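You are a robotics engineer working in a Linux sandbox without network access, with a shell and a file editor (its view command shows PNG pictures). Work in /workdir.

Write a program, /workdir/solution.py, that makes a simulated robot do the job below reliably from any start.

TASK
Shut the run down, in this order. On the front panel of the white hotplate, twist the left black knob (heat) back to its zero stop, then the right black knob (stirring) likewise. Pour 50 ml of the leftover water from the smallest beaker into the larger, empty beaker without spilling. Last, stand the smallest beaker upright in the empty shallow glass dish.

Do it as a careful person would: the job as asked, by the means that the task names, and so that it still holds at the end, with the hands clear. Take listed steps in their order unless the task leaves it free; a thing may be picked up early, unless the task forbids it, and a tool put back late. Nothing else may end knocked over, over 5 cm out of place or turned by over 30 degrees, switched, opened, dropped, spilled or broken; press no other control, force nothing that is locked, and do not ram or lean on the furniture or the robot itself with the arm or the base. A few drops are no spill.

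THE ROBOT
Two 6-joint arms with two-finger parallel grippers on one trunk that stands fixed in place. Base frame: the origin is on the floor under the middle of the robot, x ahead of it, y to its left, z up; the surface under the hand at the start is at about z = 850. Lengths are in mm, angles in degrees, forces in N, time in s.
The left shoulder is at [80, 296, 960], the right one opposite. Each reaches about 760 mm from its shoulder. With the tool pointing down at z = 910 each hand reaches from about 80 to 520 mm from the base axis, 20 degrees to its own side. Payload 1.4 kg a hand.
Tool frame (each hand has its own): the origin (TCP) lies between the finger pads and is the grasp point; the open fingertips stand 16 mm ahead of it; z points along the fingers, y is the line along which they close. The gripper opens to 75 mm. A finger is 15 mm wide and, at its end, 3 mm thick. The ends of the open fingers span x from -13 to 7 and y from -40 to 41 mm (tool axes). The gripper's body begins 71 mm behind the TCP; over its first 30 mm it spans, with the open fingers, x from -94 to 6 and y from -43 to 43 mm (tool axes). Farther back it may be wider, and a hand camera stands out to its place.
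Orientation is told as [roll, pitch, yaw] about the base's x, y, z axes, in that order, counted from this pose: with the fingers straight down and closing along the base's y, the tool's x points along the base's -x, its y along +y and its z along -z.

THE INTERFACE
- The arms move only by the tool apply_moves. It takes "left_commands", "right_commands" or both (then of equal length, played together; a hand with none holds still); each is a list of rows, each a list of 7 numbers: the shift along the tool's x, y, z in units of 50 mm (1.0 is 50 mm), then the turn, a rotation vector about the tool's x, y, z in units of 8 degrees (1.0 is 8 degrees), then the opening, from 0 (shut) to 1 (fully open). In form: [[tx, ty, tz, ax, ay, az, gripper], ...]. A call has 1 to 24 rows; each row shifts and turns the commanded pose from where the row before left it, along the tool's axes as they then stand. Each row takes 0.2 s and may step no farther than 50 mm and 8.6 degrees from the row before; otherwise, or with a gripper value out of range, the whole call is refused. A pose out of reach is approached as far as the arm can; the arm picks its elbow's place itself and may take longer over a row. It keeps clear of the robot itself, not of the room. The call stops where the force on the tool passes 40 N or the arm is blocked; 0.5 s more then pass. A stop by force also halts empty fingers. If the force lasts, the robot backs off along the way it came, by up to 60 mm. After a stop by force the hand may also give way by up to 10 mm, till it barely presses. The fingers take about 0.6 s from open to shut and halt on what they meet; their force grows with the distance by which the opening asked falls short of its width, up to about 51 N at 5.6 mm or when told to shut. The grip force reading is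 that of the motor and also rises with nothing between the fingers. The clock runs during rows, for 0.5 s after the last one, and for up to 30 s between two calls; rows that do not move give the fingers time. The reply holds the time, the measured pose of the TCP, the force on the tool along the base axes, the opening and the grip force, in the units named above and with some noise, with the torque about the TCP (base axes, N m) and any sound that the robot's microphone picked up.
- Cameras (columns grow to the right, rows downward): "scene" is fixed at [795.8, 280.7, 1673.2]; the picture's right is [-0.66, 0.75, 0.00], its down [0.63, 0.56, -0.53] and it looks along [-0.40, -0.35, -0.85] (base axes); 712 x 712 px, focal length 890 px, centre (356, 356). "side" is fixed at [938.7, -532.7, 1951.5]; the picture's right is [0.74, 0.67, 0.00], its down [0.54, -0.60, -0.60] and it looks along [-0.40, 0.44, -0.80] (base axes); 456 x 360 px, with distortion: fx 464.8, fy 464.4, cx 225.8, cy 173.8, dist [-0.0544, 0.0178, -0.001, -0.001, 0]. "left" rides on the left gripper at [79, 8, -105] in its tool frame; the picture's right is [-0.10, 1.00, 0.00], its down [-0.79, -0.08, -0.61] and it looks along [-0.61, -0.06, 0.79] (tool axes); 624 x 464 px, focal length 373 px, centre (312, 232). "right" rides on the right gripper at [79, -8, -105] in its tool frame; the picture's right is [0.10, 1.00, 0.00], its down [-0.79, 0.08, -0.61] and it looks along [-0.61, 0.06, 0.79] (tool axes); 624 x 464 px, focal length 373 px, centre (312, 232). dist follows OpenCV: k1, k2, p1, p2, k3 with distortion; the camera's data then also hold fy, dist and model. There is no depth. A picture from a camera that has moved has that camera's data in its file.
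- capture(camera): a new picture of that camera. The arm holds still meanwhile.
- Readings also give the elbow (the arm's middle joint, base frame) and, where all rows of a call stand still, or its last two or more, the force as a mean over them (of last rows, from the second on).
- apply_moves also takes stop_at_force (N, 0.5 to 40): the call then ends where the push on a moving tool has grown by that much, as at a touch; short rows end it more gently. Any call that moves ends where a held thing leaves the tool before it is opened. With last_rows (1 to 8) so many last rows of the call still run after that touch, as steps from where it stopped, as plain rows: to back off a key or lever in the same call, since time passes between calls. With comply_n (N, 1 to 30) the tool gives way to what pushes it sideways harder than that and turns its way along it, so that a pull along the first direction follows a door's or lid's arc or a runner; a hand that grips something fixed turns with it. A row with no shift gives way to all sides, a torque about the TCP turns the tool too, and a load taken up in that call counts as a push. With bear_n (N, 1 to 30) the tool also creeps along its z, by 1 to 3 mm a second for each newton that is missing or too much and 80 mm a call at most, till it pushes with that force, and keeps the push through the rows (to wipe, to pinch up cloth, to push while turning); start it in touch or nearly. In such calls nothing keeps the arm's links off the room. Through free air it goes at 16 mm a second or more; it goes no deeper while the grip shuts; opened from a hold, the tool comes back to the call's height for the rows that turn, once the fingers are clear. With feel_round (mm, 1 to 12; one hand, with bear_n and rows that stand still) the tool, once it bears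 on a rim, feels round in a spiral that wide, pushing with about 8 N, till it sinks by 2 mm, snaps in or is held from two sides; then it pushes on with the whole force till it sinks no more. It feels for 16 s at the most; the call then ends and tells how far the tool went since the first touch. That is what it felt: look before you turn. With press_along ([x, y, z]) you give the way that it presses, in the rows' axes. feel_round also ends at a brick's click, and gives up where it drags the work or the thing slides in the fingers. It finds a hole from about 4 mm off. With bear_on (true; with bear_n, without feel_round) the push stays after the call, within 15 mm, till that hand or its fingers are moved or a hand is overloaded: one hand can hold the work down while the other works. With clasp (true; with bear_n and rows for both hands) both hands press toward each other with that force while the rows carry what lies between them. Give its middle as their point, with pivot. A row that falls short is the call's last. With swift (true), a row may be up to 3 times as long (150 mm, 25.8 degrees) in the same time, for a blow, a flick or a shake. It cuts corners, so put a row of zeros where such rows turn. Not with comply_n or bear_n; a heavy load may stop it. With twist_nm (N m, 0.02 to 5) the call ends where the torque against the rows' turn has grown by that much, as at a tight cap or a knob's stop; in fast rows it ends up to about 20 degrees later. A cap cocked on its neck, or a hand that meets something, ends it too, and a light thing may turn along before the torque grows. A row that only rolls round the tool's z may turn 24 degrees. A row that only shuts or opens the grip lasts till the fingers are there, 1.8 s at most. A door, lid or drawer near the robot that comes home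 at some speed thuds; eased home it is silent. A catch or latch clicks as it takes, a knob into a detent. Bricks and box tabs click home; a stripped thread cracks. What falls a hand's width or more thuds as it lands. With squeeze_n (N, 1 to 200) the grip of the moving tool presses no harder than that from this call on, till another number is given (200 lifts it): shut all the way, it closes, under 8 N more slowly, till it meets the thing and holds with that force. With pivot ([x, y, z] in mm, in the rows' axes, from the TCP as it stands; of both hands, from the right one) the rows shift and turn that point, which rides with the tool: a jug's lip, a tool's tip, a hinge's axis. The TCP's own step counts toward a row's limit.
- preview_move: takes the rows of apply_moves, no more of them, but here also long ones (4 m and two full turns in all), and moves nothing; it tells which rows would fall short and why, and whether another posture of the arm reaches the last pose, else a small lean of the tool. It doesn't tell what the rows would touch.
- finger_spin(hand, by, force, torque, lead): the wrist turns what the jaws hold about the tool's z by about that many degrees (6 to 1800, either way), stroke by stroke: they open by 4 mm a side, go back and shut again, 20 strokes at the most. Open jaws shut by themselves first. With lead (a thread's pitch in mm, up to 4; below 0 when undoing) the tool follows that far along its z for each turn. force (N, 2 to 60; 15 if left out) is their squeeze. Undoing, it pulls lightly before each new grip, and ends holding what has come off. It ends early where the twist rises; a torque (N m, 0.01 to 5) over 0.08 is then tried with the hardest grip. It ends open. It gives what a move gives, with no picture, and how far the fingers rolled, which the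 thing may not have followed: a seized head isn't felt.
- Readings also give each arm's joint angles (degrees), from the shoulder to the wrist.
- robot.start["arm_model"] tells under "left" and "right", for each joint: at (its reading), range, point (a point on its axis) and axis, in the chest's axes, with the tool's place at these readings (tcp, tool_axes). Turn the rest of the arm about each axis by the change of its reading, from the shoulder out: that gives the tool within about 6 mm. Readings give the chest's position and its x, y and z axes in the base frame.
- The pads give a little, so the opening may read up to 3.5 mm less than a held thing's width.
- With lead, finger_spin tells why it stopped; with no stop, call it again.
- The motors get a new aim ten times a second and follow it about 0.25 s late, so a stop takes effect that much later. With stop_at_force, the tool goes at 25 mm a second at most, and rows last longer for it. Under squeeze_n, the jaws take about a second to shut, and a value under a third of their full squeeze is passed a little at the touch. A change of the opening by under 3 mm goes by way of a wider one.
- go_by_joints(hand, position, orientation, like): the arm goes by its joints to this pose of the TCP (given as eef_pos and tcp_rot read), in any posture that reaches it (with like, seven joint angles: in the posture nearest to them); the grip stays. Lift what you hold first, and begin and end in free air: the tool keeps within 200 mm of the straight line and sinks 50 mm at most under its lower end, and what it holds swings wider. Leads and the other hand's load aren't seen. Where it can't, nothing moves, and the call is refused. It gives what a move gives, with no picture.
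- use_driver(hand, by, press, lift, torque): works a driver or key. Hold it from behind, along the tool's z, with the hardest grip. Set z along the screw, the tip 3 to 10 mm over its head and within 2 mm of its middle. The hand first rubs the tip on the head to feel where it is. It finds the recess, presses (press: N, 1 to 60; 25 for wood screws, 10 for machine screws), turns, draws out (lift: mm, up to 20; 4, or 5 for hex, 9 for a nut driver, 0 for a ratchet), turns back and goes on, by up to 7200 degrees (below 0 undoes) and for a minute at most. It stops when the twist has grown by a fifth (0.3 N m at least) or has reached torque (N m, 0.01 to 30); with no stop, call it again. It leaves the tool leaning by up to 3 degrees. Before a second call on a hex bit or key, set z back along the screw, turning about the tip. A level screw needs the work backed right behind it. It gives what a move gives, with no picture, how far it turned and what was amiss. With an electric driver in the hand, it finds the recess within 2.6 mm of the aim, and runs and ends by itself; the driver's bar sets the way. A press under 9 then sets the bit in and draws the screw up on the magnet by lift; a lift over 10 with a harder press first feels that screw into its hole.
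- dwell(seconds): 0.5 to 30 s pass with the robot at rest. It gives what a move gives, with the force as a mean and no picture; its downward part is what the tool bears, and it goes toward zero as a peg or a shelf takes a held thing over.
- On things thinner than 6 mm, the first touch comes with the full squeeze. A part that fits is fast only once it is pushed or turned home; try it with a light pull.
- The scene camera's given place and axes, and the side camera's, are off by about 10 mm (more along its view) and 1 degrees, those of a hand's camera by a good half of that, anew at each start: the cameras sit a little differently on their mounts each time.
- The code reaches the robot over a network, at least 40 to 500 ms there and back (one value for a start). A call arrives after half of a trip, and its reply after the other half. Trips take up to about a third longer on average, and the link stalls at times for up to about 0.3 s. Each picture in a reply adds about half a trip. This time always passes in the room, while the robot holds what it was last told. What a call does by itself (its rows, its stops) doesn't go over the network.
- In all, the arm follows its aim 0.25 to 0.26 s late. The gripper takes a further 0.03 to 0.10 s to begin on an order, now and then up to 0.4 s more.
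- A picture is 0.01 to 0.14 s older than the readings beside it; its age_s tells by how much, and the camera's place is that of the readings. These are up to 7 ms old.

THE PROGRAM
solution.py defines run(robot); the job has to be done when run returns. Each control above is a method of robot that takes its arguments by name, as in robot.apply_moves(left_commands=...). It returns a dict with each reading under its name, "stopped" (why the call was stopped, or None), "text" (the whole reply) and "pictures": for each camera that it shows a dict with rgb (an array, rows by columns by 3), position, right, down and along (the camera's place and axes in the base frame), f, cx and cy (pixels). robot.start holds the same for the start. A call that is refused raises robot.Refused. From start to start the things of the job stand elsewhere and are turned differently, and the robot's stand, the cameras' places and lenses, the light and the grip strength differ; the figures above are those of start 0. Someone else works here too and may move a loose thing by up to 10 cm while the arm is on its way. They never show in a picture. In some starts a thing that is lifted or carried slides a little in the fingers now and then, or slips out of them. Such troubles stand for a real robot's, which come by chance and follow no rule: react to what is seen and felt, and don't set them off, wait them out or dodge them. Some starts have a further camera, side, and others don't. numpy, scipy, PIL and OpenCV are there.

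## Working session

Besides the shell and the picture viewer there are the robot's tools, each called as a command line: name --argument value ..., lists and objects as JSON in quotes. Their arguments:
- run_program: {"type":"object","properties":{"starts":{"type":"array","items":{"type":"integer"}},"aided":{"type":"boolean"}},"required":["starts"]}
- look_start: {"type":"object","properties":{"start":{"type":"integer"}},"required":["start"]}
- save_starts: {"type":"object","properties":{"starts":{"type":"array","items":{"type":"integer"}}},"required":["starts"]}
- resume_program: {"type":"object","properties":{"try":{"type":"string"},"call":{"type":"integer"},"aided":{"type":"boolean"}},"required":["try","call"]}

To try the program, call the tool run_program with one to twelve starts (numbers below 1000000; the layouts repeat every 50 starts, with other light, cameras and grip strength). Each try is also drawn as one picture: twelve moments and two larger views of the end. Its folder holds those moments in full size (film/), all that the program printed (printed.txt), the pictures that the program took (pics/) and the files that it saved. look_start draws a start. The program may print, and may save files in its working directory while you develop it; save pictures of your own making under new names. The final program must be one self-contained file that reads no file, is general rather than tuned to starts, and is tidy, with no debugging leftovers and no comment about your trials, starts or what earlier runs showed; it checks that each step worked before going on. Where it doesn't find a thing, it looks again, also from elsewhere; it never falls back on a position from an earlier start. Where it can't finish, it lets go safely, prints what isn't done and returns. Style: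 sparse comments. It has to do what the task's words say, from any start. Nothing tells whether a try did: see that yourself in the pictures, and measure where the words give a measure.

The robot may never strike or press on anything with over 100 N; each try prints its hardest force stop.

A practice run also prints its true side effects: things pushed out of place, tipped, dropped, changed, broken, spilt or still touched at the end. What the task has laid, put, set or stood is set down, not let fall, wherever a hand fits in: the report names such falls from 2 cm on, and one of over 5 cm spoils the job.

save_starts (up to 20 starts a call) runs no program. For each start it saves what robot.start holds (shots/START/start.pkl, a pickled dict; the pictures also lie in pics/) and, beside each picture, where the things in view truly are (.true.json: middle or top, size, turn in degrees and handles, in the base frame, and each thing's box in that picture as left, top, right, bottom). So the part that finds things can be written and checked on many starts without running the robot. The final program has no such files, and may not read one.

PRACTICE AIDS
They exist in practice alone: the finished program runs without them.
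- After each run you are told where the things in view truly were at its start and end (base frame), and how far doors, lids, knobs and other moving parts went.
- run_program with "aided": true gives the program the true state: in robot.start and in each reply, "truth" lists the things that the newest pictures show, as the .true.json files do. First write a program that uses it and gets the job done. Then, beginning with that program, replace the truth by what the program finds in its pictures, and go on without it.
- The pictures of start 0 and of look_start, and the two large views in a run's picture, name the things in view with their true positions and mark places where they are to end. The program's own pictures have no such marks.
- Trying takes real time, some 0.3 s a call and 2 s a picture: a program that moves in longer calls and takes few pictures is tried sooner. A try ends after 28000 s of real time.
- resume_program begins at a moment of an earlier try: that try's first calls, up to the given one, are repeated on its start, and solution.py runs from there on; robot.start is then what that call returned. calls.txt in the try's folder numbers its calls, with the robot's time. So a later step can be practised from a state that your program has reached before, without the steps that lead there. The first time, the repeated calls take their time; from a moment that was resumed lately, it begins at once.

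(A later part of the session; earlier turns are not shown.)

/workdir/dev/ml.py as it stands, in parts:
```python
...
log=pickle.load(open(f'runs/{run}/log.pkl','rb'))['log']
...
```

```bash
cd /workdir; cat dev/ml.py dev/z.py dev/e3.py dev/e2.py; python - <<'E'
import pickle
for r in ['004_start0','005_start0']:
    D=pickle.load(open(f'runs/{r}/log.pkl','rb'))
    print(r)
    for i,e in enumerate(D['log']): print(i,e['tag'],e['cam'],e['p'],round(e['width'],1))
print(D['start']['truth'] if 'truth' in D['start'] else None)
E
cat shots/0/pics/*scene*.true.json | head -120
```

```text
import pickle,sys,numpy as np,cv2
run=sys.argv[1]; idx=[int(a) for a in sys.argv[2].split(',')] if len(sys.argv)>2 and sys.argv[2]!='all' else None
cols=int(sys.argv[3]) if len(sys.argv)>3 else 3
sc=float(sys.argv[4]) if len(sys.argv)>4 else 1
log=pickle.load(open(f'runs/{run}/log.pkl','rb'))['log']
if idx is None: idx=range(len(log))
W,H=int(624*sc),int(464*sc)
ims=[]
for i in idx:
    e=log[i]; im=e['pic']['rgb']
    if e['cam'] in('left','right'): im=im[::-1,::-1]
    k=min(W/im.shape[1],H/im.shape[0]); im=cv2.resize(im,None,fx=k,fy=k,interpolation=cv2.INTER_AREA if k<1 else cv2.INTER_CUBIC)
    c=np.zeros((H,W,3),np.uint8); c[:im.shape[0],:im.shape[1]]=im[:H,:W]
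    cv2.putText(c,f"{i} {e['cam']} {e['tag']}",(5,18),0,0.55,(0,255,0),1)
    ims.append(c)
while len(ims)%cols: ims.append(np.zeros_like(ims[0]))
cv2.imwrite('dev/v.png',np.vstack([np.hstack(ims[i:i+cols]) for i in range(0,len(ims),cols)])[:,:,::-1])
import pickle,sys,numpy as np,cv2
run=sys.argv[1]; log=pickle.load(open(f'runs/{run}/log.pkl','rb'))['log']
ims=[]
for spec in sys.argv[3:]:
    i,x0,y0,w,h,g=[float(a) for a in spec.split(',')]
    e=log[int(i)]; im=e['pic']['rgb']
    if e['cam'] in('left','right'): im=im[::-1,::-1]
    im=im[int(y0):int(y0+h),int(x0):int(x0+w)]
    k=600/max(w,h); im=cv2.resize(im,None,fx=k,fy=k,interpolation=cv2.INTER_CUBIC)
    im=(255*np.clip((im/255.)**(1/g),0,1)).astype(np.uint8)
    c=np.zeros((600,600,3),np.uint8); c[:im.shape[0],:im.shape[1]]=im[:600,:600]
    cv2.putText(c,f"{int(i)} {e['cam']} {e['tag']}",(5,18),0,0.55,(0,255,0),1); ims.append(c)
cols=int(sys.argv[2])
while len(ims)%cols: ims.append(np.zeros_like(ims[0]))
cv2.imwrite('dev/v.png',np.vstack([np.hstack(ims[i:i+cols]) for i in range(0,len(ims),cols)])[:,:,::-1])

def run(robot):
    A = Arm(robot, 'right')
    def look(tag, cam=None):
        snap(robot, A, cam, tag=tag)
        t = {t['name']: t for t in LOG[-1]['truth']}
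        print(tag, t.get('small beaker'), t.get('medium beaker', {}).get('centre'))
        return t
    T = look('at')
    sb = np.array(T['small beaker']['centre']); mb = np.array([529., -276, 898])
    h = 17.9; f = turn(UP, h)[:, 0]; s = turn(UP, h)[:, 1]
    A.hold(0., n=8, squeeze_n=20)
    T = look('held')
    sb = np.array(T['small beaker']['centre'])
    p0, R0 = A.cp.copy(), A.cR.copy()
    A.line(A.cp + [0, 0, 30], step=10)
    look('lifted')
    A.line(p0 + [0, 0, 115], step=20)
    u = unit(s * np.cos(np.radians(15)) + f * np.sin(np.radians(15)))
    lip = sb + [0, 0, 35] + u * 26
    ax = np.cross(UP, u)
    def pose(th):
        S = turn(ax, th)
        z = 946 + max(22, 85 * np.cos(np.radians(th)) ** 2)
        target = np.array([*(mb - 12 * u)[:2], z])
        return target + S @ (p0 - lip), S @ R0
    A.line(*pose(0), step=20); look('0')
    prev = 0
    for th in (25, 35, 40, 45, 50, 55, 60, 65, 70):
        A.follow([pose(t) for t in np.linspace(prev, th, 6)[1:]]); prev = th
        look(str(th) + ' flow')
        r = robot.dwell(seconds=2); A.read(r); print([l for l in r['text'].split('\n') if 'sound' in l or 'hear' in l])
        look(str(th))
        if th == 60: look('60', 'scene'); look('60', 'side')
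    A.follow([pose(t) for t in np.linspace(prev, 0, 15)[1:]])
    look('back'); look('back', 'scene')
    A.line(p0 + [0, 0, 115], step=20); look('back')
    A.line(p0 + [0, 0, 10], step=20); look('low')
    A.line(p0 + [0, 0, -2], step=4); look('down')
    A.hold(1.); look('open')
    A.line(p0 - f * 90 + [0, 0, 5]); look('away')
    A.line([420, -280, 895], aim(3, 40)); look('medium')
    A.line([470, -280, 885], aim(3, 42)); look('medium')
    save(robot)

def run(robot):
    L, Rt = Arm(robot, 'left'), Arm(robot, 'right')
    T = truth(robot)
    hk = np.array(T['heat knob']['centre']); sb = np.array(T['small beaker']['centre']); mb = np.array(T['medium beaker']['centre'])
    for a in (L, Rt):
        a.line(a.cp * [1, 1, 0] + [0, 0, 990]); snap(robot, a, tag='up')
    L.line([430, 180, 1040], aim(-20, 80)); snap(robot, L, tag='survey')
    L.line([450, 100, 1060], aim(-30, 70)); snap(robot, L, tag='survey')
    R = aim(0, 55)
    for d in (130, 70, 35):
        L.line(hk - R[:, 2] * d, R); snap(robot, L, tag='knob')
    L.hold(0.45); snap(robot, L, tag='knob half')
    L.hold(0.); snap(robot, L, tag='knob shut')
    L.hold(1.)
    snap(robot, L, 'scene'); snap(robot, L, 'side')
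    L.line(hk - R[:, 2] * 130, R)
    L.line([400, 150, 1060], aim(-20, 60))
    Rt.line([430, -230, 1040], aim(10, 80)); snap(robot, Rt, tag='survey')
    Rt.line([450, -130, 1060], aim(25, 72)); snap(robot, Rt, tag='survey')
    Rt.line([400, -50, 1030], aim(80, 55)); snap(robot, Rt, tag='other')
    L.line([400, 110, 1050], aim(0, 55)); snap(robot, Rt, tag='other'); snap(robot, L, tag='survey')
    L.line([400, 180, 1060], aim(-20, 60))
    h = np.degrees(np.arctan2(sb[1] + 300, sb[0] - 60))
    R = aim(h, 40); f = turn(UP, h)[:, 0]
    Rt.line(sb - f * 100 + [0, 0, 120], aim(h, 55)); snap(robot, Rt, tag='pre')
    Rt.line(sb - f * 75 + [0, 0, 50], R); snap(robot, Rt, tag='pre')
    Rt.line(sb - f * 60 + [0, 0, 10], R); snap(robot, Rt, tag='pre')
    Rt.line(sb - f * 5 + [0, 0, 5], R, step=15); snap(robot, Rt, tag='at')
    snap(robot, Rt, 'scene')
    save(robot)
004_start0
0 up left [385.8 223.3 984.9] 75.0
1 up right [ 393.7 -298.2  985.6] 75.0
2 survey left [ 428.6  182.2 1039.1] 75.0
3 survey left [ 448.8  102.3 1062.1] 75.0
4 knob left [ 551.   126.6 1039.4] 75.0
5 knob left [ 575.1  132.9 1017.1] 75.0
6 knob left [591.7 134.4 992.7] 75.0
7 knob half left [591.8 134.8 995.4] 33.8
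8 knob shut left [591. 135. 987.] 0.0
9  scene [592.5 134.8 999.1] 74.7
10  side [592.5 134.8 999.1] 74.7
11 survey right [ 429.5 -231.1 1041.7] 75.0
12 survey right [ 448.4 -131.4 1061.6] 75.0
13 other right [ 401.4  -52.2 1026.8] 75.0
14 other right [ 401.4  -52.2 1026.8] 75.0
15 survey left [ 400.6  111.  1044.9] 74.7
16 pre right [ 414.8 -183.6 1004.2] 75.0
17 pre right [ 440.  -176.   938.6] 75.0
18 pre right [ 453.4 -172.1  900.3] 75.0
19 at right [ 503.3 -155.6  893.4] 75.0
20  scene [ 503.3 -155.6  893.4] 75.0
005_start0
0 at right [ 502.9 -155.3  893.2] 75.0
1 held right [ 503.4 -155.1  893.2] 53.6
2 lifted right [ 497.3 -157.9  904.5] 53.6
3 0 right [ 521.8 -320.9  993.8] 53.6
4 25 flow right [ 524.1 -329.5  990.8] 53.6
5 25 right [ 524.  -329.4  990.7] 53.6
6 35 flow right [ 524.2 -330.9  986.3] 53.6
7 35 right [ 524.1 -330.8  986.1] 53.6
8 40 flow right [ 524.  -330.8  986.2] 53.6
9 40 right [ 523.9 -330.7  986. ] 53.3
10 45 flow right [ 524.3 -330.8  986.5] 53.3
11 45 right [ 524.2 -330.7  986.3] 53.3
12 50 flow right [ 523.8 -329.9  981.2] 53.3
13 50 right [ 523.8 -329.9  981.1] 53.3
14 55 flow right [ 524.4 -329.9  977.4] 53.3
15 55 right [ 524.4 -329.8  977.3] 53.3
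16 60 flow right [ 525.8 -328.4  976.9] 53.3
17 60 right [ 525.7 -328.4  976.8] 53.3
18 60 scene [ 525.7 -328.4  976.8] 53.3
19 60 side [ 525.7 -328.4  976.8] 53.3
20 65 flow right [ 527.  -327.1  981.5] 53.3
21 65 right [ 526.9 -327.1  981.4] 53.3
22 70 flow right [ 527.3 -326.   985.4] 53.3
23 70 right [ 527.2 -325.9  985.1] 53.3
24 back right [ 521.9 -320.2  997.7] 53.3
25 back scene [ 521.9 -320.2  997.7] 53.3
26 back right [ 499.9 -158.1 1001.4] 53.3
27 low right [ 502.1 -157.8  902.5] 53.3
28 down right [ 504.5 -156.3  894.1] 53.3
29 open right [ 504.6 -156.6  894. ] 75.0
30 away right [ 423.  -183.2  899.1] 75.0
31 medium right [ 423.4 -280.3  893.5] 75.0
32 medium right [ 469.3 -280.8  883.7] 75.0
[{'name': 'heat knob', 'centre': [664.0, 138.0, 922.0], 'handles': [[663.0, 138.0, 924.0]], 'moves': 'turns', 'axis': [0.57, 0.0, -0.82], 'pivot': [669.0, 138.0, 915.0], 'now': 90.0, 'shut_open': [0.0, 280.0]}, {'name': 'stirring speed knob', 'centre': [664.0, 92.0, 922.0], 'handles': [[663.0, 92.0, 924.0]], 'moves': 'turns', 'axis': [0.57, 0.0, -0.82], 'pivot': [669.0, 92.0, 915.0], 'now': 90.0, 'shut_open': [0.0, 280.0]}, {'name': 'small beaker', 'centre': [510.0, -155.0, 886.0], 'size': [56.0, 54.0, 71.0], 'yaw': -95.0, 'tilt': 0, 'foot_top_z': [850.0, 921.0]}, {'name': 'medium beaker', 'centre': [529.0, -276.0, 898.0], 'size': [74.0, 72.0, 96.0], 'yaw': 82.0, 'tilt': 0, 'foot_top_z': [850.0, 946.0]}, {'name': 'petri dish', 'centre': [511.0, -29.0, 857.0], 'size': [88.0, 88.0, 14.0], 'yaw': 8.0, 'tilt': 0, 'foot_top_z': [850.0, 864.0]}, {'name': 'purge tube connector', 'centre': [732.0, 115.0, 1019.0], 'size': [8.0, 13.0, 12.0], 'yaw': -90.0, 'tilt': 0, 'foot_top_z': [1012.0, 1025.0]}, {'name': 'purge tube', 'centre': [765.0, 162.0, 1036.0], 'corners': [[815.0, 179.0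, 1109.0], [815.0, 179.0, 1109.0], [715.0, 132.0, 1029.0], [727.0, 115.0, 1023.0]], 'top_z': 1109.0}, {'name': 'paper strip', 'centre': [798.0, -368.0, 850.0], 'corners': [[827.0, -640.0, 850.0], [826.0, -96.0, 850.0], [768.0, -96.0, 850.0], [769.0, -640.0, 850.0]], 'top_z': 851.0, 'own_corners': [[768.0, -96.0, 850.0], [769.0, -640.0, 850.0], [827.0, -640.0, 850.0], [826.0, -96.0, 850.0]], 'lies_open': 1.0}, {'name': 'hotplate stirrer', 'centre': [758.0, 115.0, 1051.0], 'size': [154.0, 232.0, 402.0], 'yaw': -90.0, 'tilt': 0, 'foot_top_z': [850.0, 1252.0]}, {'name': 'cell cap', 'centre': [798.0, 115.0, 1024.0], 'size': [36.0, 36.0, 25.0], 'yaw': -90.0, 'tilt': 0, 'foot_top_z': [1011.0, 1036.0]}, {'name': 'vent tube', 'centre': [802.0, 198.0, 1028.0], 'corners': [[798.0, 157.0, 1006.0], [800.0, 218.0, 1013.0], [800.0, 218.0, 1004.0], [798.0, 157.0, 1006.0]], 'top_z': 1109.0}, {'name': 'cell stand', 'centre': [800.0, 118.0, 953.0], 'size': [133.0, 134.0, 20.0], 'yaw': -90.0, 'tilt': 0, 'foot_top_z': [943.0, 963.0]}, {'name': 'glass cell', 'centre': [811.0, 108.0, 988.0], 'size': [78.0, 162.0, 85.0], 'yaw': -90.0, 'tilt': 0, 'foot_top_z': [945.0, 1030.0]}, {'name': 'boss head clamp', 'centre': [841.0, 181.0, 1122.0], 'handles': [[806.0, 183.0, 1122.0]], 'moves': 'slides', 'axis': [0.0, 0.0, 1.0], 'now': -20.0, 'shut_open': [-40.0, 60.0]}]
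{"time_s": 0.0, "things": [{"name": "heat knob", "centre": [664.0, 138.0, 922.0], "handles": [[663.0, 138.0, 924.0]], "moves": "turns", "axis": [0.57, 0.0, -0.82], "pivot": [669.0, 138.0, 915.0], "now": 90.0, "shut_open": [0.0, 280.0], "box": [304, 623, 336, 657]}, {"name": "stirring speed knob", "centre": [664.0, 92.0, 922.0], "handles": [[663.0, 92.0, 924.0]], "moves": "turns", "axis": [0.57, 0.0, -0.82], "pivot": [669.0, 92.0, 915.0], "now": 90.0, "shut_open": [0.0, 280.0], "box": [265, 587, 296, 619]}, {"name": "small beaker", "centre": [510.0, -155.0, 886.0], "size": [56.0, 54.0, 71.0], "yaw": -95.0, "tilt": 0, "foot_top_z": [850.0, 921.0], "box": [184, 307, 244, 384]}, {"name": "medium beaker", "centre": [529.0, -276.0, 898.0], "size": [74.0, 72.0, 96.0], "yaw": 82.0, "tilt": 0, "foot_top_z": [850.0, 946.0], "box": [78, 234, 164, 338]}, {"name": "petri dish", "centre": [511.0, -29.0, 857.0], "size": [88.0, 88.0, 14.0], "yaw": 8.0, "tilt": 0, "foot_top_z": [850.0, 864.0], "box": [261, 392, 347, 474]}, {"name": "purge tube connector", "centre": [732.0, 115.0, 1019.0], "size": [8.0, 13.0, 12.0], "yaw": -90.0, "tilt": 0, "foot_top_z": [1012.0, 1025.0], "box": [222, 644, 237, 662]}, {"name": "hotplate stirrer", "centre": [758.0, 115.0, 1051.0], "size": [154.0, 232.0, 402.0], "yaw": -90.0, "tilt": 0, "foot_top_z": [850.0, 1252.0], "box": [100, 573, 368, 712]}, {"name": "paper strip", "centre": [798.0, -368.0, 850.0], "corners": [[827.0, -640.0, 850.0], [826.0, -96.0, 850.0], [768.0, -96.0, 850.0], [769.0, -640.0, 850.0]], "top_z": 851.0, "own_corners": [[768.0, -96.0, 850.0], [769.0, -640.0, 850.0], [827.0, -640.0, 850.0], [826.0, -96.0, 850.0]], "lies_open": 1.0, "box": [0, 507, 66, 621]}, {"name": "purge tube", "centre": [765.0, 162.0, 1036.0], "corners": [[815.0, 179.0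, 1109.0], [815.0, 179.0, 1109.0], [715.0, 132.0, 1029.0], [727.0, 115.0, 1023.0]], "top_z": 1109.0, "box": [233, 636, 270, 712]}, {"name": "cell stand", "centre": [800.0, 118.0, 953.0], "size": [133.0, 134.0, 20.0], "yaw": -90.0, "tilt": 0, "foot_top_z": [943.0, 963.0], "box": [101, 647, 258, 712]}, {"name": "glass cell", "centre": [811.0, 108.0, 988.0], "size": [78.0, 162.0, 85.0], "yaw": -90.0, "tilt": 0, "foot_top_z": [945.0, 1030.0], "box": [145, 644, 237, 712]}, {"name": "vent tube", "centre": [802.0, 198.0, 1028.0], "corners": [[798.0, 157.0, 1006.0], [800.0, 218.0, 1013.0], [800.0, 218.0, 1004.0], [798.0, 157.0, 1006.0]], "top_z": 1109.0}, {"name": "cell cap", "centre": [798.0, 115.0, 1024.0], "size": [36.0, 36.0, 25.0], "yaw": -90.0, "tilt": 0, "foot_top_z": [1011.0, 1036.0], "box": [133, 694, 184, 712]}]}
```

View /workdir/start0/pics/000_scene.png

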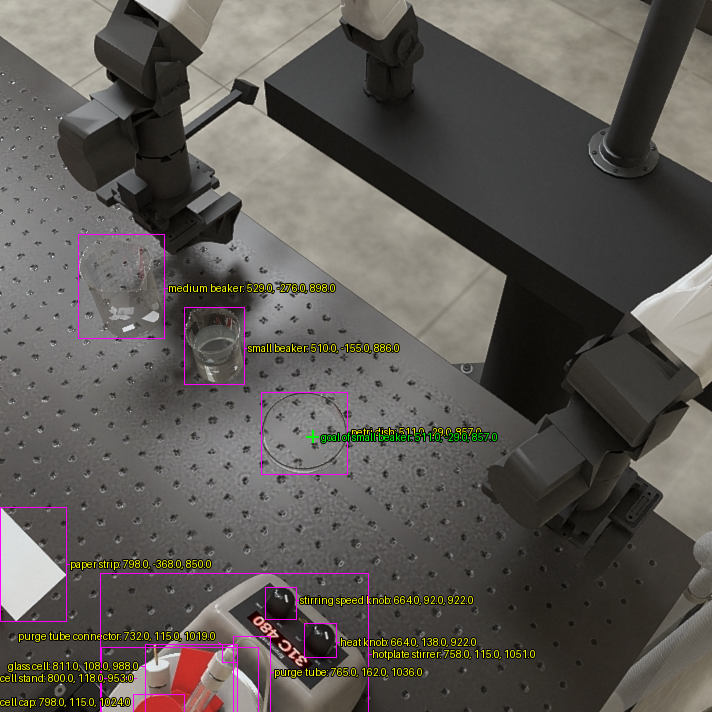

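```bash
cd /workdir; python dev/ml.py 004_start0 0,1,2,3,4,5,11,12,13,16,17,18 3 0.95
```

```text
(no output)
```

View /workdir/dev/v.png

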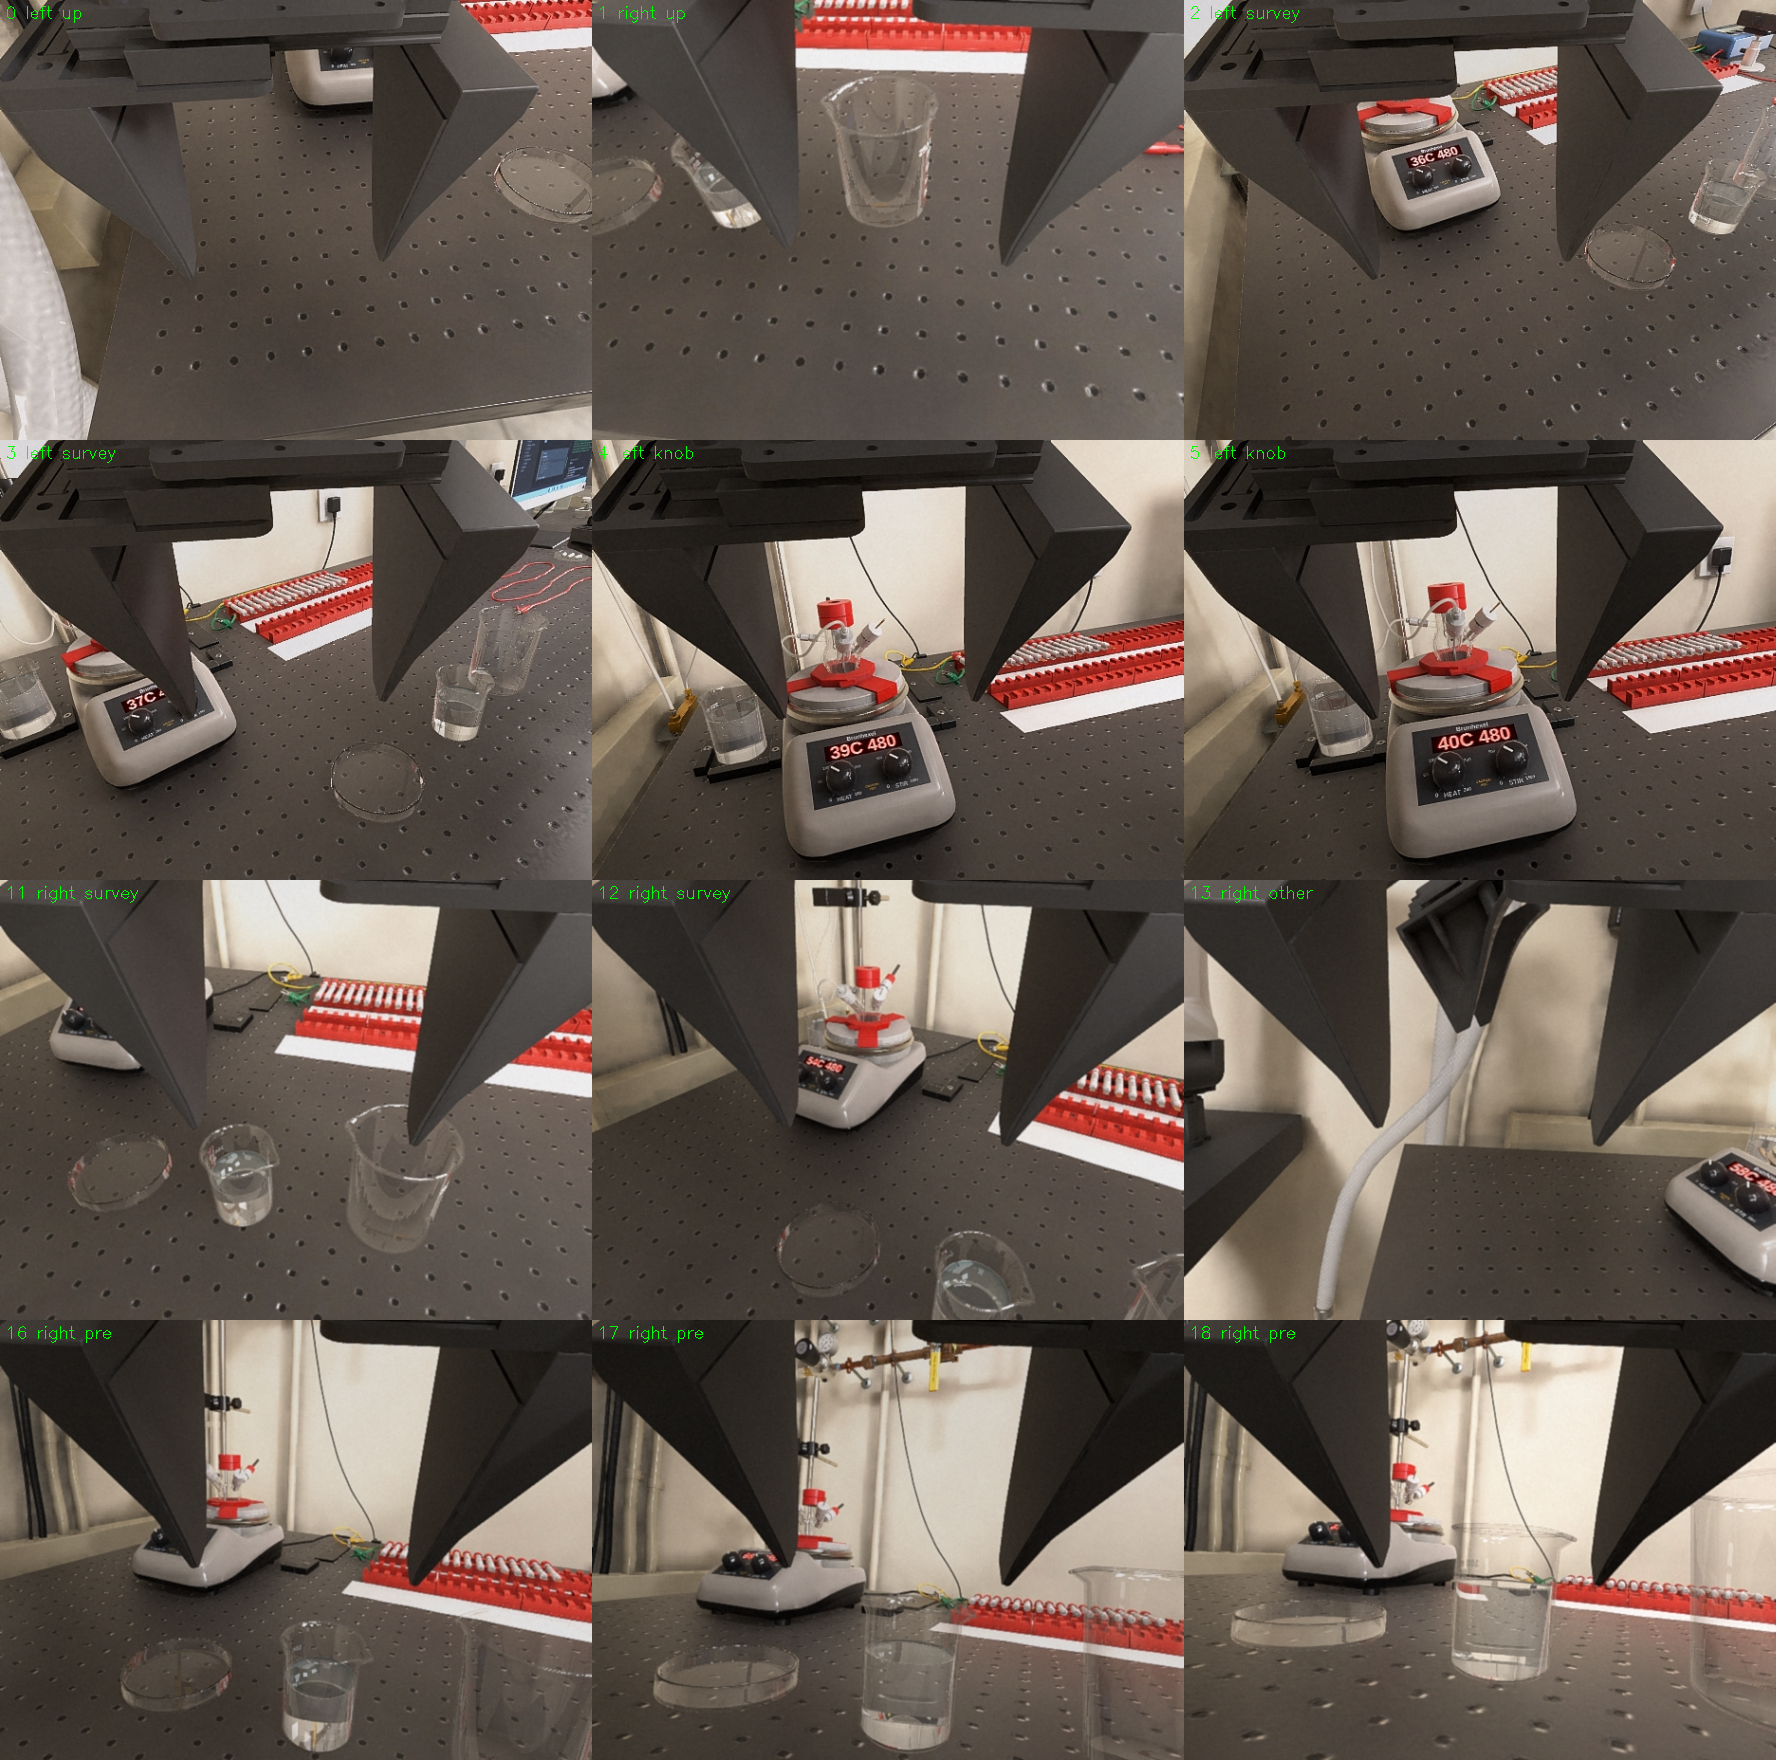

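```bash
cd /workdir; python dev/ml.py 005_start0 1,2,3,11,13,17,23,24,27,30,31,32 3 0.95
```

```text
(no output)
```

View /workdir/dev/v.png

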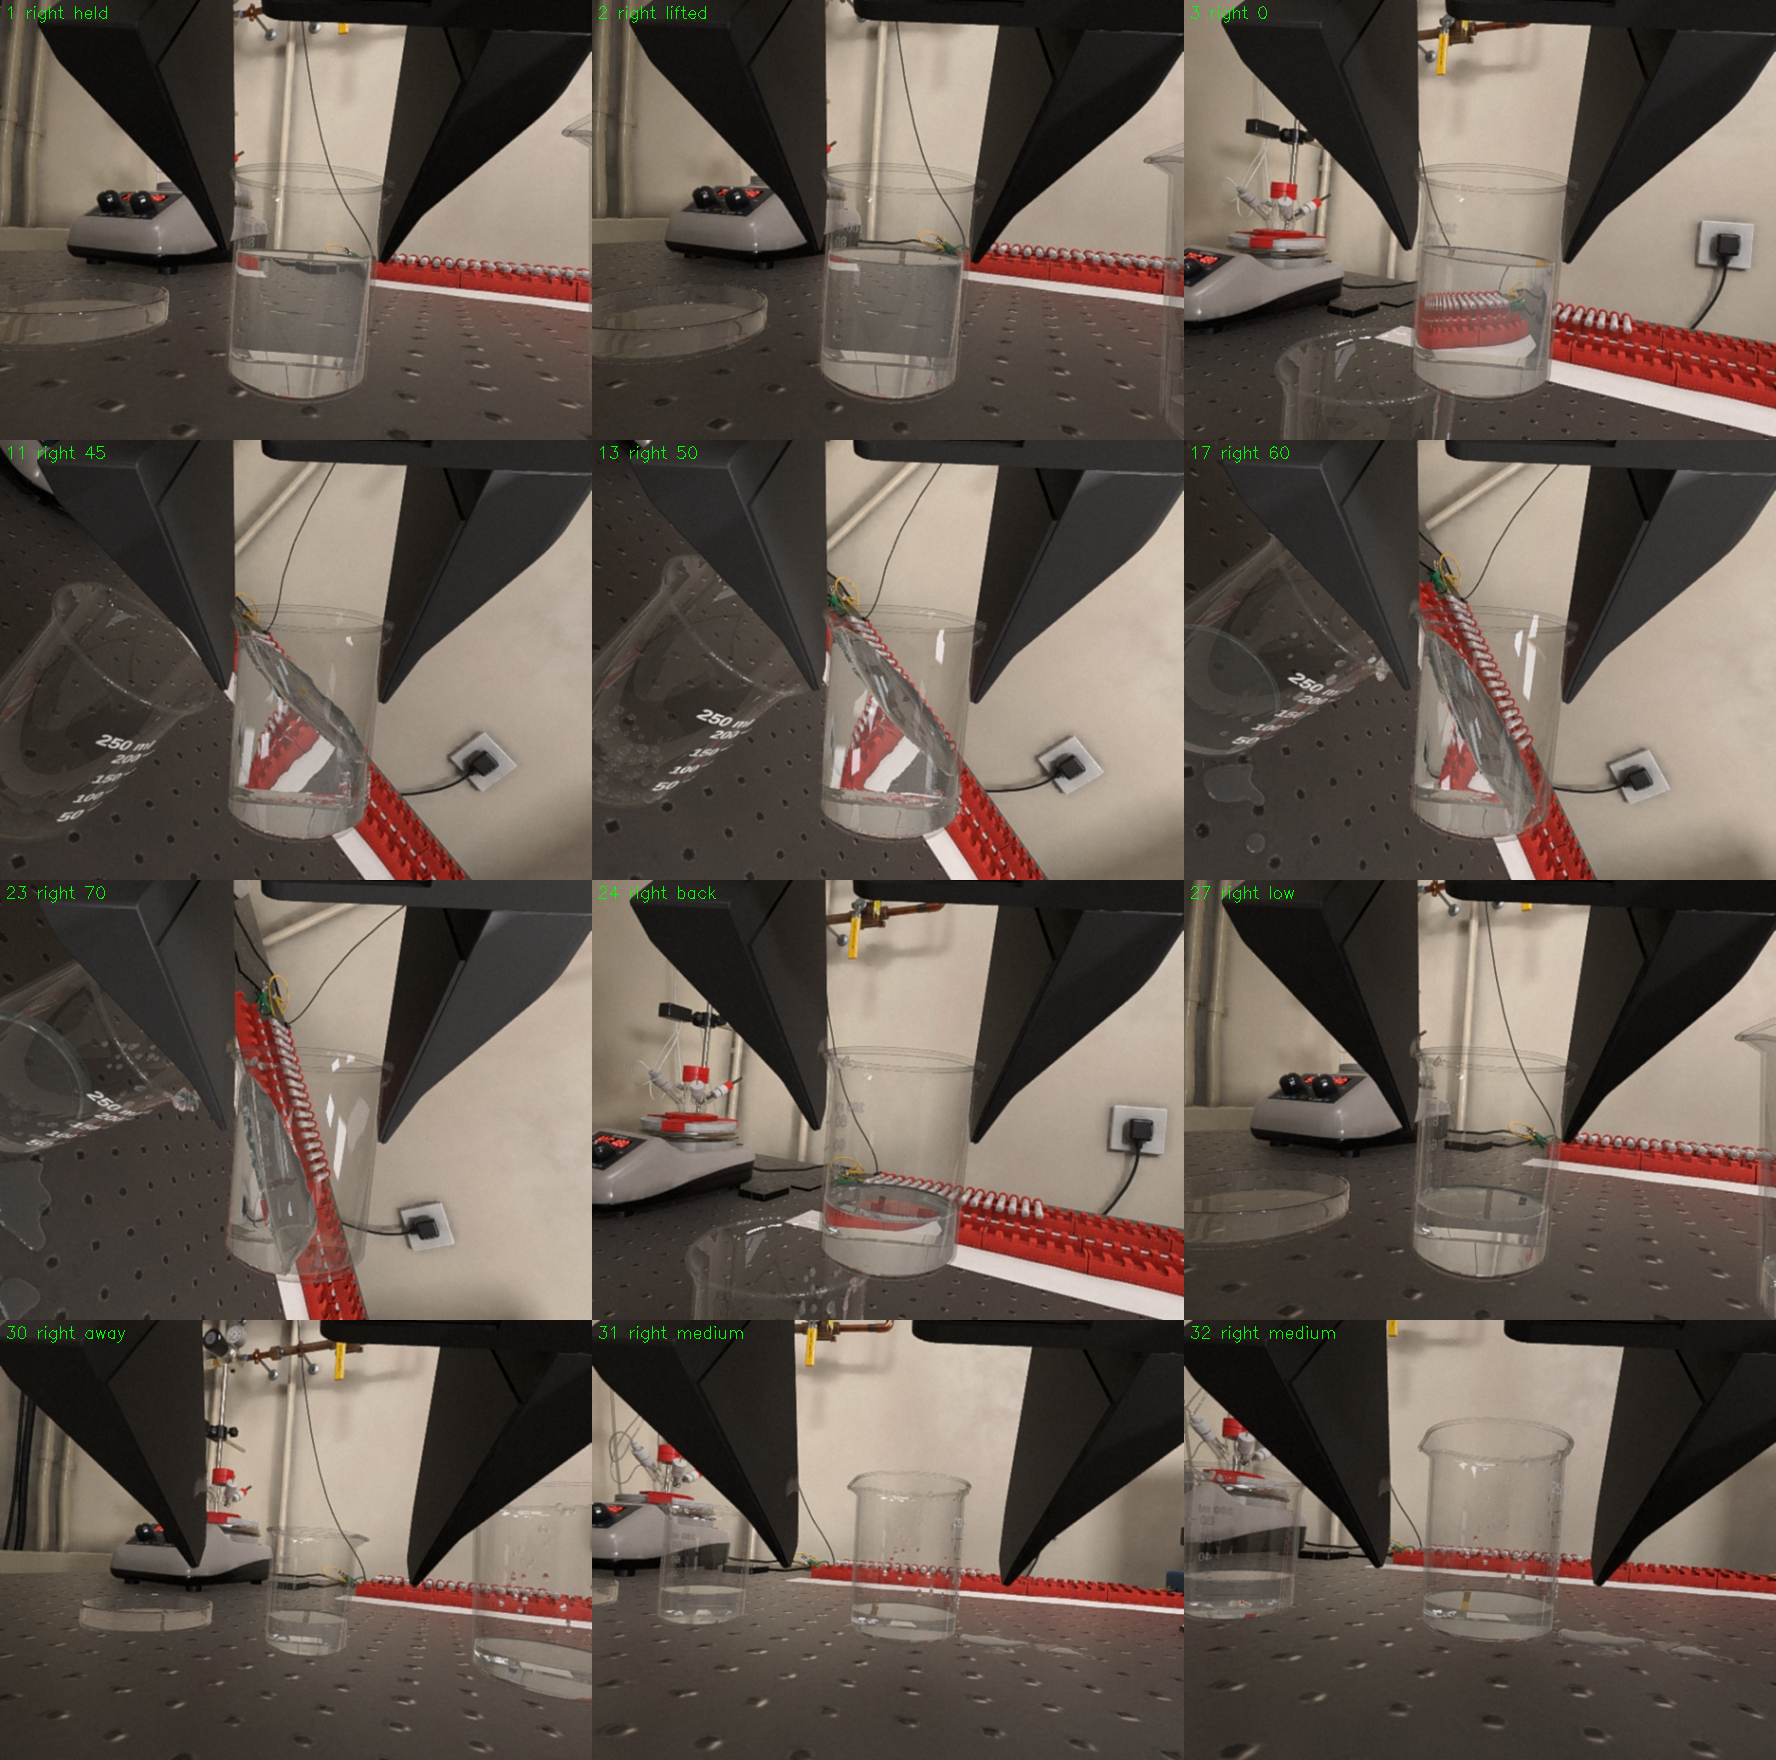

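```bash
cd /workdir; python dev/t4.py 2>&1 | head -10; python - <<'E'
import pickle,json,glob,numpy as np
for n in range(40):
    s=pickle.load(open(f'shots/{n}/start.pkl','rb'))
    T={}
    for f in glob.glob(f'shots/{n}/pics/*.true.json'):
        for t in json.load(open(f))['things']: T[t['name']]=t
    g=lambda k:(np.array(T[k]['centre'][:2],int).tolist() if k in T else None)
    print(n,'L',np.round(s['left_eef_pos'][:2]),'R',np.round(s['right_eef_pos'][:2]),'H',g('heat knob'),'S',g('small beaker'),T.get('small beaker',{}).get('yaw'),'M',g('medium beaker'),'D',g('petri dish'))
print(s['arm_model']['left'])
E
cat runs/005_start0/printed.txt | head -40
```

```text
offs
006_start12 left dq [-0.75  0.71 -0.14 -3.06 -1.87  0.31] t [-1.  -0.7 -5. ] r [-0.61 -0.23 -0.02] org [23.7 14.7] sag [0. 0. 0. 0. 0.] rms [0.82 0.83 1.33 0.17 0.14 0.13]
006_start12 right dq [-0.3   0.38 -0.12 -1.72 -0.03  1.5 ] t [2.3 3.1 0.5] r [0.05 0.49 0.1 ] org [ 2.2 14. ] sag [0. 0. 0. 0. 0.] rms [0.69 0.66 0.85 0.22 0.21 0.19]
006_start17 left dq [-0.47  0.32  0.47  1.49 -1.45 -0.34] t [8.4 4.3 0.5] r [-0.03 -0.07 -0.01] org [20.  15.1] sag [0. 0. 0. 0. 0.] rms [0.99 0.83 1.37 0.23 0.24 0.21]
006_start17 right dq [ 0.29  0.01  0.25 -0.42  1.15 -2.35] t [ 1.2  3.2 -2.4] r [-0.29  0.42 -0.25] org [ 9.6 15.5] sag [0. 0. 0. 0. 0.] rms [0.63 0.78 0.53 0.18 0.16 0.15]
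006_start33 left dq [-0.39  0.04  1.06  0.2  -0.72  3.44] t [-1.9  1.7  2.9] r [-0.4   0.11 -0.33] org [14.6 15. ] sag [0. 0. 0. 0. 0.] rms [0.67 0.75 0.91 0.19 0.15 0.16]
006_start33 right dq [-0.48  0.1   0.29  0.15 -0.87 -0.84] t [0.5 0.5 0.4] r [-0.16 -0.02 -0.08] org [11.5 13.1] sag [0. 0. 0. 0. 0.] rms [0.74 0.6  0.43 0.11 0.16 0.18]
006_start4 left dq [ 0.36  0.43 -0.14 -3.85  2.08 -0.35] t [ 6.3 -5.1 -9.6] r [ 0.63 -0.31  0.1 ] org [20.3  8.7] sag [0. 0. 0. 0. 0.] rms [0.88 0.79 1.24 0.18 0.14 0.18]
006_start4 right dq [ 0.26 -0.09  0.46  0.39  1.96 -0.27] t [ 3.5 -3.2 -5.3] r [-0.36 -0.08  0.01] org [13.6 15.7] sag [0. 0. 0. 0. 0.] rms [0.63 0.69 0.46 0.17 0.19 0.14]
offs+sag
0 L [387. 223.] R [ 395. -299.] H [664, 138] S [510, -155] -95.0 M [529, -276] D [511, -29]
1 L [306. 298.] R [ 399. -303.] H [714, 138] S [572, -84] 124.0 M [612, -279] D [467, 102]
2 L [397. 299.] R [ 307. -300.] H [614, 188] S [445, -19] 65.0 M [494, -251] D [464, 204]
3 L [397. 302.] R [ 306. -299.] H [614, 188] S [406, -36] -168.0 M [455, -207] D [418, 245]
4 L [394. 300.] R [ 398. -303.] H [614, 238] S [515, 14] 37.0 M [501, -197] D [384, 56]
5 L [397. 300.] R [ 397. -303.] H [714, 188] S [544, -1] 129.0 M [613, -159] D [514, 202]
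6 L [393. 302.] R [ 398. -302.] H [714, 188] S [530, -64] -139.0 M [594, -173] D [459, 72]
7 L [398. 300.] R [ 304. -298.] H [664, 188] S [480, -76] 96.0 M [512, -248] D [535, 172]
8 L [397. 301.] R [ 398. -301.] H [714, 238] S [659, 74] 132.0 M [613, -181] D [579, 282]
9 L [396. 297.] R [ 397. -303.] H [714, 188] S [525, -80] 12.0 M [513, -177] D [601, 151]
10 L [397. 297.] R [ 304. -300.] H [614, 188] S [466, -24] -156.0 M [450, -207] D [524, 192]
11 L [388. 222.] R [ 399. -300.] H [664, 138] S [527, 32] 8.0 M [536, -228] D [477, -80]
12 L [395. 300.] R [ 397. -303.] H [664, 238] S [590, 171] 39.0 M [481, -78] D [418, 180]
13 L [385. 225.] R [ 398. -298.] H [664, 138] S [556, -86] -24.0 M [599, -244] D [398, 67]
14 L [303. 298.] R [ 397. -300.] H [714, 138] S [520, -74] -70.0 M [621, -208] D [514, 144]
15 L [398. 300.] R [ 397. -300.] H [714, 238] S [579, 17] -78.0 M [513, -96] D [463, 194]
16 L [388. 222.] R [ 397. -298.] H [664, 138] S [543, -57] 89.0 M [471, -155] D [548, 53]
17 L [398. 300.] R [ 397. -300.] H [614, 188] S [522, -1] 90.0 M [484, -94] D [418, 83]
18 L [400. 297.] R [ 398. -302.] H [664, 188] S [570, 131] 37.0 M [472, -91] D [420, 50]
19 L [398. 299.] R [ 398. -300.] H [664, 188] S [590, 119] -156.0 M [574, -264] D [392, 201]
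20 L [398. 300.] R [ 397. -303.] H [714, 188] S [617, 112] 24.0 M [599, -110] D [473, 210]
21 L [387. 219.] R [ 398. -301.] H [664, 138] S [511, -22] -14.0 M [556, -265] D [382, -46]
22 L [397. 300.] R [ 399. -300.] H [664, 188] S [579, -85] 42.0 M [524, -194] D [411, -31]
23 L [387. 222.] R [ 397. -299.] H [664, 138] S [488, -153] 110.0 M [536, -287] D [427, 33]
24 L [398. 298.] R [ 397. -303.] H [714, 188] S [594, -46] -63.0 M [584, -215] D [579, 93]
25 L [398. 300.] R [ 396. -300.] H [614, 188] S [469, -56] -161.0 M [431, -197] D [368, 91]
26 L [389. 224.] R [ 398. -298.] H [664, 138] S [494, -144] 115.0 M [586, -41] D [444, 18]
27 L [396. 299.] R [ 394. -302.] H [714, 238] S [631, 107] 18.0 M [638, -50] D [440, 116]
28 L [387. 220.] R [ 306. -300.] H [664, 138] S [573, 80] 39.0 M [513, -280] D [461, -33]
29 L [396. 300.] R [ 397. -303.] H [714, 188] S [640, 16] -14.0 M [565, -127] D [565, 190]
30 L [388. 222.] R [ 399. -302.] H [664, 138] S [481, -50] 86.0 M [512, -187] D [578, 89]
31 L [397. 300.] R [ 398. -297.] H [664, 188] S [462, 0] 90.0 M [556, -139] D [466, 126]
32 L [396. 298.] R [ 399. -298.] H [714, 188] S [603, 24] 3.0 M [598, -247] D [439, 201]
33 L [398. 302.] R [ 397. -298.] H [714, 188] S [566, 114] -86.0 M [556, -144] D [519, -9]
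34 L [396. 301.] R [ 396. -303.] H [664, 188] S [552, -20] 78.0 M [489, -129] D [446, 12]
35 L [398. 300.] R [ 397. -299.] H [714, 188] S [631, -36] -49.0 M [535, -99] D [589, 225]
36 L [389. 221.] R [ 398. -299.] H [664, 138] S [579, 67] -117.0 M [486, -186] D [460, 54]
37 L [389. 222.] R [ 306. -299.] H [664, 138] S [583, 73] 13.0 M [518, -237] D [414, 18]
38 L [394. 300.] R [ 398. -298.] H [664, 188] S [503, -15] 163.0 M [585, -168] D [417, 132]
39 L [395. 301.] R [ 398. -302.] H [664, 188] S [503, -122] 131.0 M [594, -216] D [448, 42]
{'at': [-0.41, 26.54, 0.0, 92.82, 61.05, 89.65, -0.28], 'range': [[-148.0, 173.0], [-88.0, 118.0], [0.0, 0.0], [2.0, 175.0], [-88.0, 88.0], [2.0, 178.0], [-118.0, 118.0]], 'point': [[60.0, 300.0, -40.9], [80.0, 300.1, 0.0], [80.0, 300.1, 0.0], [198.0, 301.0, 236.2], [440.9, 302.7, 168.4], [479.9, 303.0, 94.1], [440.1, 302.5, 59.1]], 'axis': [[0.0, 0.0, -1.0], [-0.0072, 1.0, 0.0], [0.0, 0.0, 0.0], [-0.0072, 1.0, 0.0], [-0.0072, 1.0, 0.0], [1.0, 0.0072, -0.0072], [0.0072, 0.0062, 1.0]], 'slides': [False, False, False, False, False, False, False], 'tcp': [395.2, 301.6, -71.6], 'tool_axes': [[-1.0, -0.0023, 0.0072], [-0.0024, 1.0, -0.0062], [-0.0072, -0.0062, -1.0]]}
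at {'name': 'small beaker', 'centre': [510.0, -155.0, 886.0], 'size': [56.0, 54.0, 71.0], 'yaw': -95.0, 'tilt': 0, 'foot_top_z': [850.0, 921.0]} [529.0, -276.0, 898.0]
right t 36.6 cmd [ 502.9 -155.3  893.2] [  0.3 -50.4  17.8] err [0.5 0.2 0. ] [-0.1  0.1  0. ] q [ 18.   16.5 118.9  -5.8  89.9   0.1] F [-2.9 -0.6  0.7] w 53.6 20.3
held {'name': 'small beaker', 'centre': [508.0, -149.0, 886.0], 'size': [56.0, 54.0, 71.0], 'yaw': -96.0, 'tilt': 0, 'foot_top_z': [850.0, 921.0]} [529.0, -276.0, 898.0]
right t 37.8 cmd [ 502.9 -155.3  923.2] [  0.3 -50.4  17.8] err [ -5.6  -2.6 -18.7] [-1.  3.  0.] q [ 17.9  15.1 115.7   2.   89.9   0.1] F [ 0.1  0.5 -4.8] w 53.6 19.7
lifted {'name': 'small beaker', 'centre': [501.0, -152.0, 895.0], 'size': [56.0, 54.0, 71.0], 'yaw': -96.0, 'tilt': 3, 'foot_top_z': [857.0, 932.0]} [529.0, -276.0, 898.0]
right t 39.5 cmd [ 502.9 -155.3 1008.2] [  0.3 -50.4  17.8] err [ -3.5  -1.8 -18.3] [-1.   2.9  0. ] q [ 18.   10.  101.6  21.1  89.8   0. ] F [-2.  -0.7 -4.9] w 53.6 20.1
right t 41.9 cmd [ 525.8 -320.3 1003.2] [  0.3 -50.4  17.8] err [-4.  -0.6 -9.4] [-0.5  1.9 -0.6] q [ -7.7  11.2  99.4  23.9  71.3 -17.1] F [-3.9  0.9 -2.1] w 53.6 20.2
0 {'name': 'small beaker', 'centre': [527.0, -321.0, 985.0], 'size': [56.0, 54.0, 71.0], 'yaw': -97.0, 'tilt': 2, 'foot_top_z': [948.0, 1022.0]} [529.0, -276.0, 898.0]
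right t 43.5 cmd [ 526.3 -329.  1004.2] [-31.4 -39.   40.5] err [ -2.2  -0.5 -13.4] [ 0.3  2.8 -0.3] q [  0.1  11.  100.4  23.1  92.8 -29.9] F [ 1.1 -0.3 -1.3] w 53.6 19.2
25 flow {'name': 'small beaker', 'centre': [530.0, -337.0, 982.0], 'size': [56.0, 54.0, 71.0], 'yaw': -98.0, 'tilt': 25, 'foot_top_z': [937.0, 1026.0]} [529.0, -276.0, 898.0]
[]
25 {'name': 'small beaker', 'centre': [530.0, -337.0, 982.0], 'size': [56.0, 54.0, 71.0], 'yaw': -98.0, 'tilt': 25, 'foot_top_z': [937.0, 1026.0]} [529.0, -276.0, 898.0]
right t 47.8 cmd [ 526.3 -330.4  998.6] [-40.8 -32.5  46. ] err [ -2.1  -0.5 -12.3] [ 0.4  2.5 -0.1] q [  3.4  10.9 103.8  18.6 101.6 -35.2] F [ 5.3 -0.4  1. ] w 53.6 19.8
35 flow {'name': 'small beaker', 'centre': [530.0, -341.0, 978.0], 'size': [56.0, 54.0, 71.0], 'yaw': -99.0, 'tilt': 35, 'foot_top_z': [931.0, 1025.0]} [529.0, -276.0, 898.0]
[]
35 {'name': 'small beaker', 'centre': [530.0, -341.0, 978.0], 'size': [56.0, 54.0, 71.0], 'yaw': -99.0, 'tilt': 35, 'foot_top_z': [931.0, 1025.0]} [529.0, -276.0, 898.0]
right t 52.1 cmd [ 526.3 -330.6  995.2] [-45.  -29.   48.1] err [-2.3 -0.2 -9. ] [ 0.5  2.3 -0. ] q [  5.1  10.9 105.2  16.4 106.  -37.9] F [1.7 0.4 0.1] w 53.6 19.5
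40 flow {'name': 'small beaker', 'centre': [530.0, -343.0, 979.0], 'size': [56.0, 54.0, 71.0], 'yaw': -100.0, 'tilt': 39, 'foot_top_z': [931.0, 1026.0]} [529.0, -276.0, 898.0]
[]
40 {'name': 'small beaker', 'centre': [530.0, -342.0, 978.0], 'size': [56.0, 54.0, 71.0], 'yaw': -100.0, 'tilt': 39, 'foot_top_z': [931.0, 1026.0]} [529.0, -276.0, 898.0]
right t 56.4 cmd [ 526.3 -330.5  991.5] [-48.9 -25.4  49.9] err [-2.  -0.3 -5. ] [ 0.7  1.5 -0.3] q [  6.7  11.  107.2  13.2 110.5 -40.5] F [ 0.  -0.1  0.2] w 53.3 19.6
45 flow {'name': 'small beaker', 'centre': [530.0, -344.0, 980.0], 'size': [56.0, 54.0, 71.0], 'yaw': -102.0, 'tilt': 44, 'foot_top_z': [932.0, 1028.0]} [529.0, -276.0, 898.0]
[]
45 {'name': 'small beaker', 'centre': [530.0, -344.0, 980.0], 'size': [56.0, 54.0, 71.0], 'yaw': -101.0, 'tilt': 44, 'foot_top_z': [932.0, 1027.0]} [529.0, -276.0, 898.0]
right t 60.7 cmd [ 526.3 -330.1  987.8] [-52.5 -21.7  51.4] err [-2.5  0.2 -6.6] [ 0.6  2.  -0.1] q [  8.4  11.8 109.1  10.1 114.8 -43.6] F [-1.  -1.2  0.6] w 53.3 19.6
50 flow {'name': 'small beaker', 'centre': [529.0, -344.0, 975.0], 'size': [56.0, 54.0, 71.0], 'yaw': -102.0, 'tilt': 49, 'foot_top_z': [928.0, 1022.0]} [529.0, -276.0, 898.0]
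[]
50 {'name': 'small beaker', 'centre': [530.0, -344.0, 975.0], 'size': [56.0, 54.0, 71.0], 'yaw': -102.0, 'tilt': 49, 'foot_top_z': [928.0, 1022.0]} [529.0, -276.0, 898.0]
right t 65.0 cmd [ 526.3 -329.4  984.3] [-56.  -17.9  52.6] err [-1.9 -0.5 -6.9] [ 0.5  1.8 -0.1] q [  9.9  12.8 111.1   5.9 119.1 -47. ] F [-1.1  0.2 -0.2] w 53.3 19.7
55 flow {'name': 'small beaker', 'centre': [530.0, -346.0, 972.0], 'size': [56.0, 54.0, 71.0], 'yaw': -104.0, 'tilt': 54, 'foot_top_z': [926.0, 1019.0]} [529.0, -276.0, 898.0]
[]
55 {'name': 'small beaker', 'centre': [530.0, -346.0, 972.0], 'size': [56.0, 54.0, 71.0], 'yaw': -104.0, 'tilt': 54, 'foot_top_z': [926.0, 1019.0]} [529.0, -276.0, 898.0]
right t 69.3 cmd [ 526.2 -328.3  981.8] [-59.3 -14.1  53.5] err [-0.4 -0.1 -4.9] [ 0.6  1.1 -0.1] q [ 11.3  13.7 112.9   1.4 123.3 -50.6] F [-0.5 -0.4  1.6] w 53.3 19.2
60 flow {'name': 'small beaker', 'centre': [531.0, -346.0, 974.0], 'size': [56.0, 54.0, 71.0], 'yaw': -108.0, 'tilt': 59, 'foot_top_z': [927.0, 1020.0]} [529.0, -276.0, 898.0]
[]
60 {'name': 'small beaker', 'centre': [531.0, -346.0, 973.0], 'size': [56.0, 54.0, 71.0], 'yaw': -107.0, 'tilt': 59, 'foot_top_z': [927.0, 1019.0]} [529.0, -276.0, 898.0]
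60 {'name': 'small beaker', 'centre': [531.0, -346.0, 973.0], 'size': [56.0, 54.0, 71.0], 'yaw': -107.0, 'tilt': 59, 'foot_top_z': [927.0, 1019.0]} [529.0, -276.0, 898.0]
60 {'name': 'small beaker', 'centre': [531.0, -346.0, 973.0], 'size': [56.0, 54.0, 71.0], 'yaw': -107.0, 'tilt': 59, 'foot_top_z': [927.0, 1019.0]} [529.0, -276.0, 898.0]
right t 73.8 cmd [ 526.2 -326.9  985.3] [-62.6 -10.2  54.2] err [ 0.8 -0.2 -3.8] [0.4 1.1 0.3] q [ 12.7  14.4 113.9  -2.  127.1 -55. ] F [ 0.4 -0.9  2.5] w 53.3 19.5
65 flow {'name': 'small beaker', 'centre': [532.0, -345.0, 980.0], 'size': [56.0, 54.0, 71.0], 'yaw': -111.0, 'tilt': 64, 'foot_top_z': [935.0, 1024.0]} [529.0, -276.0, 898.0]
```

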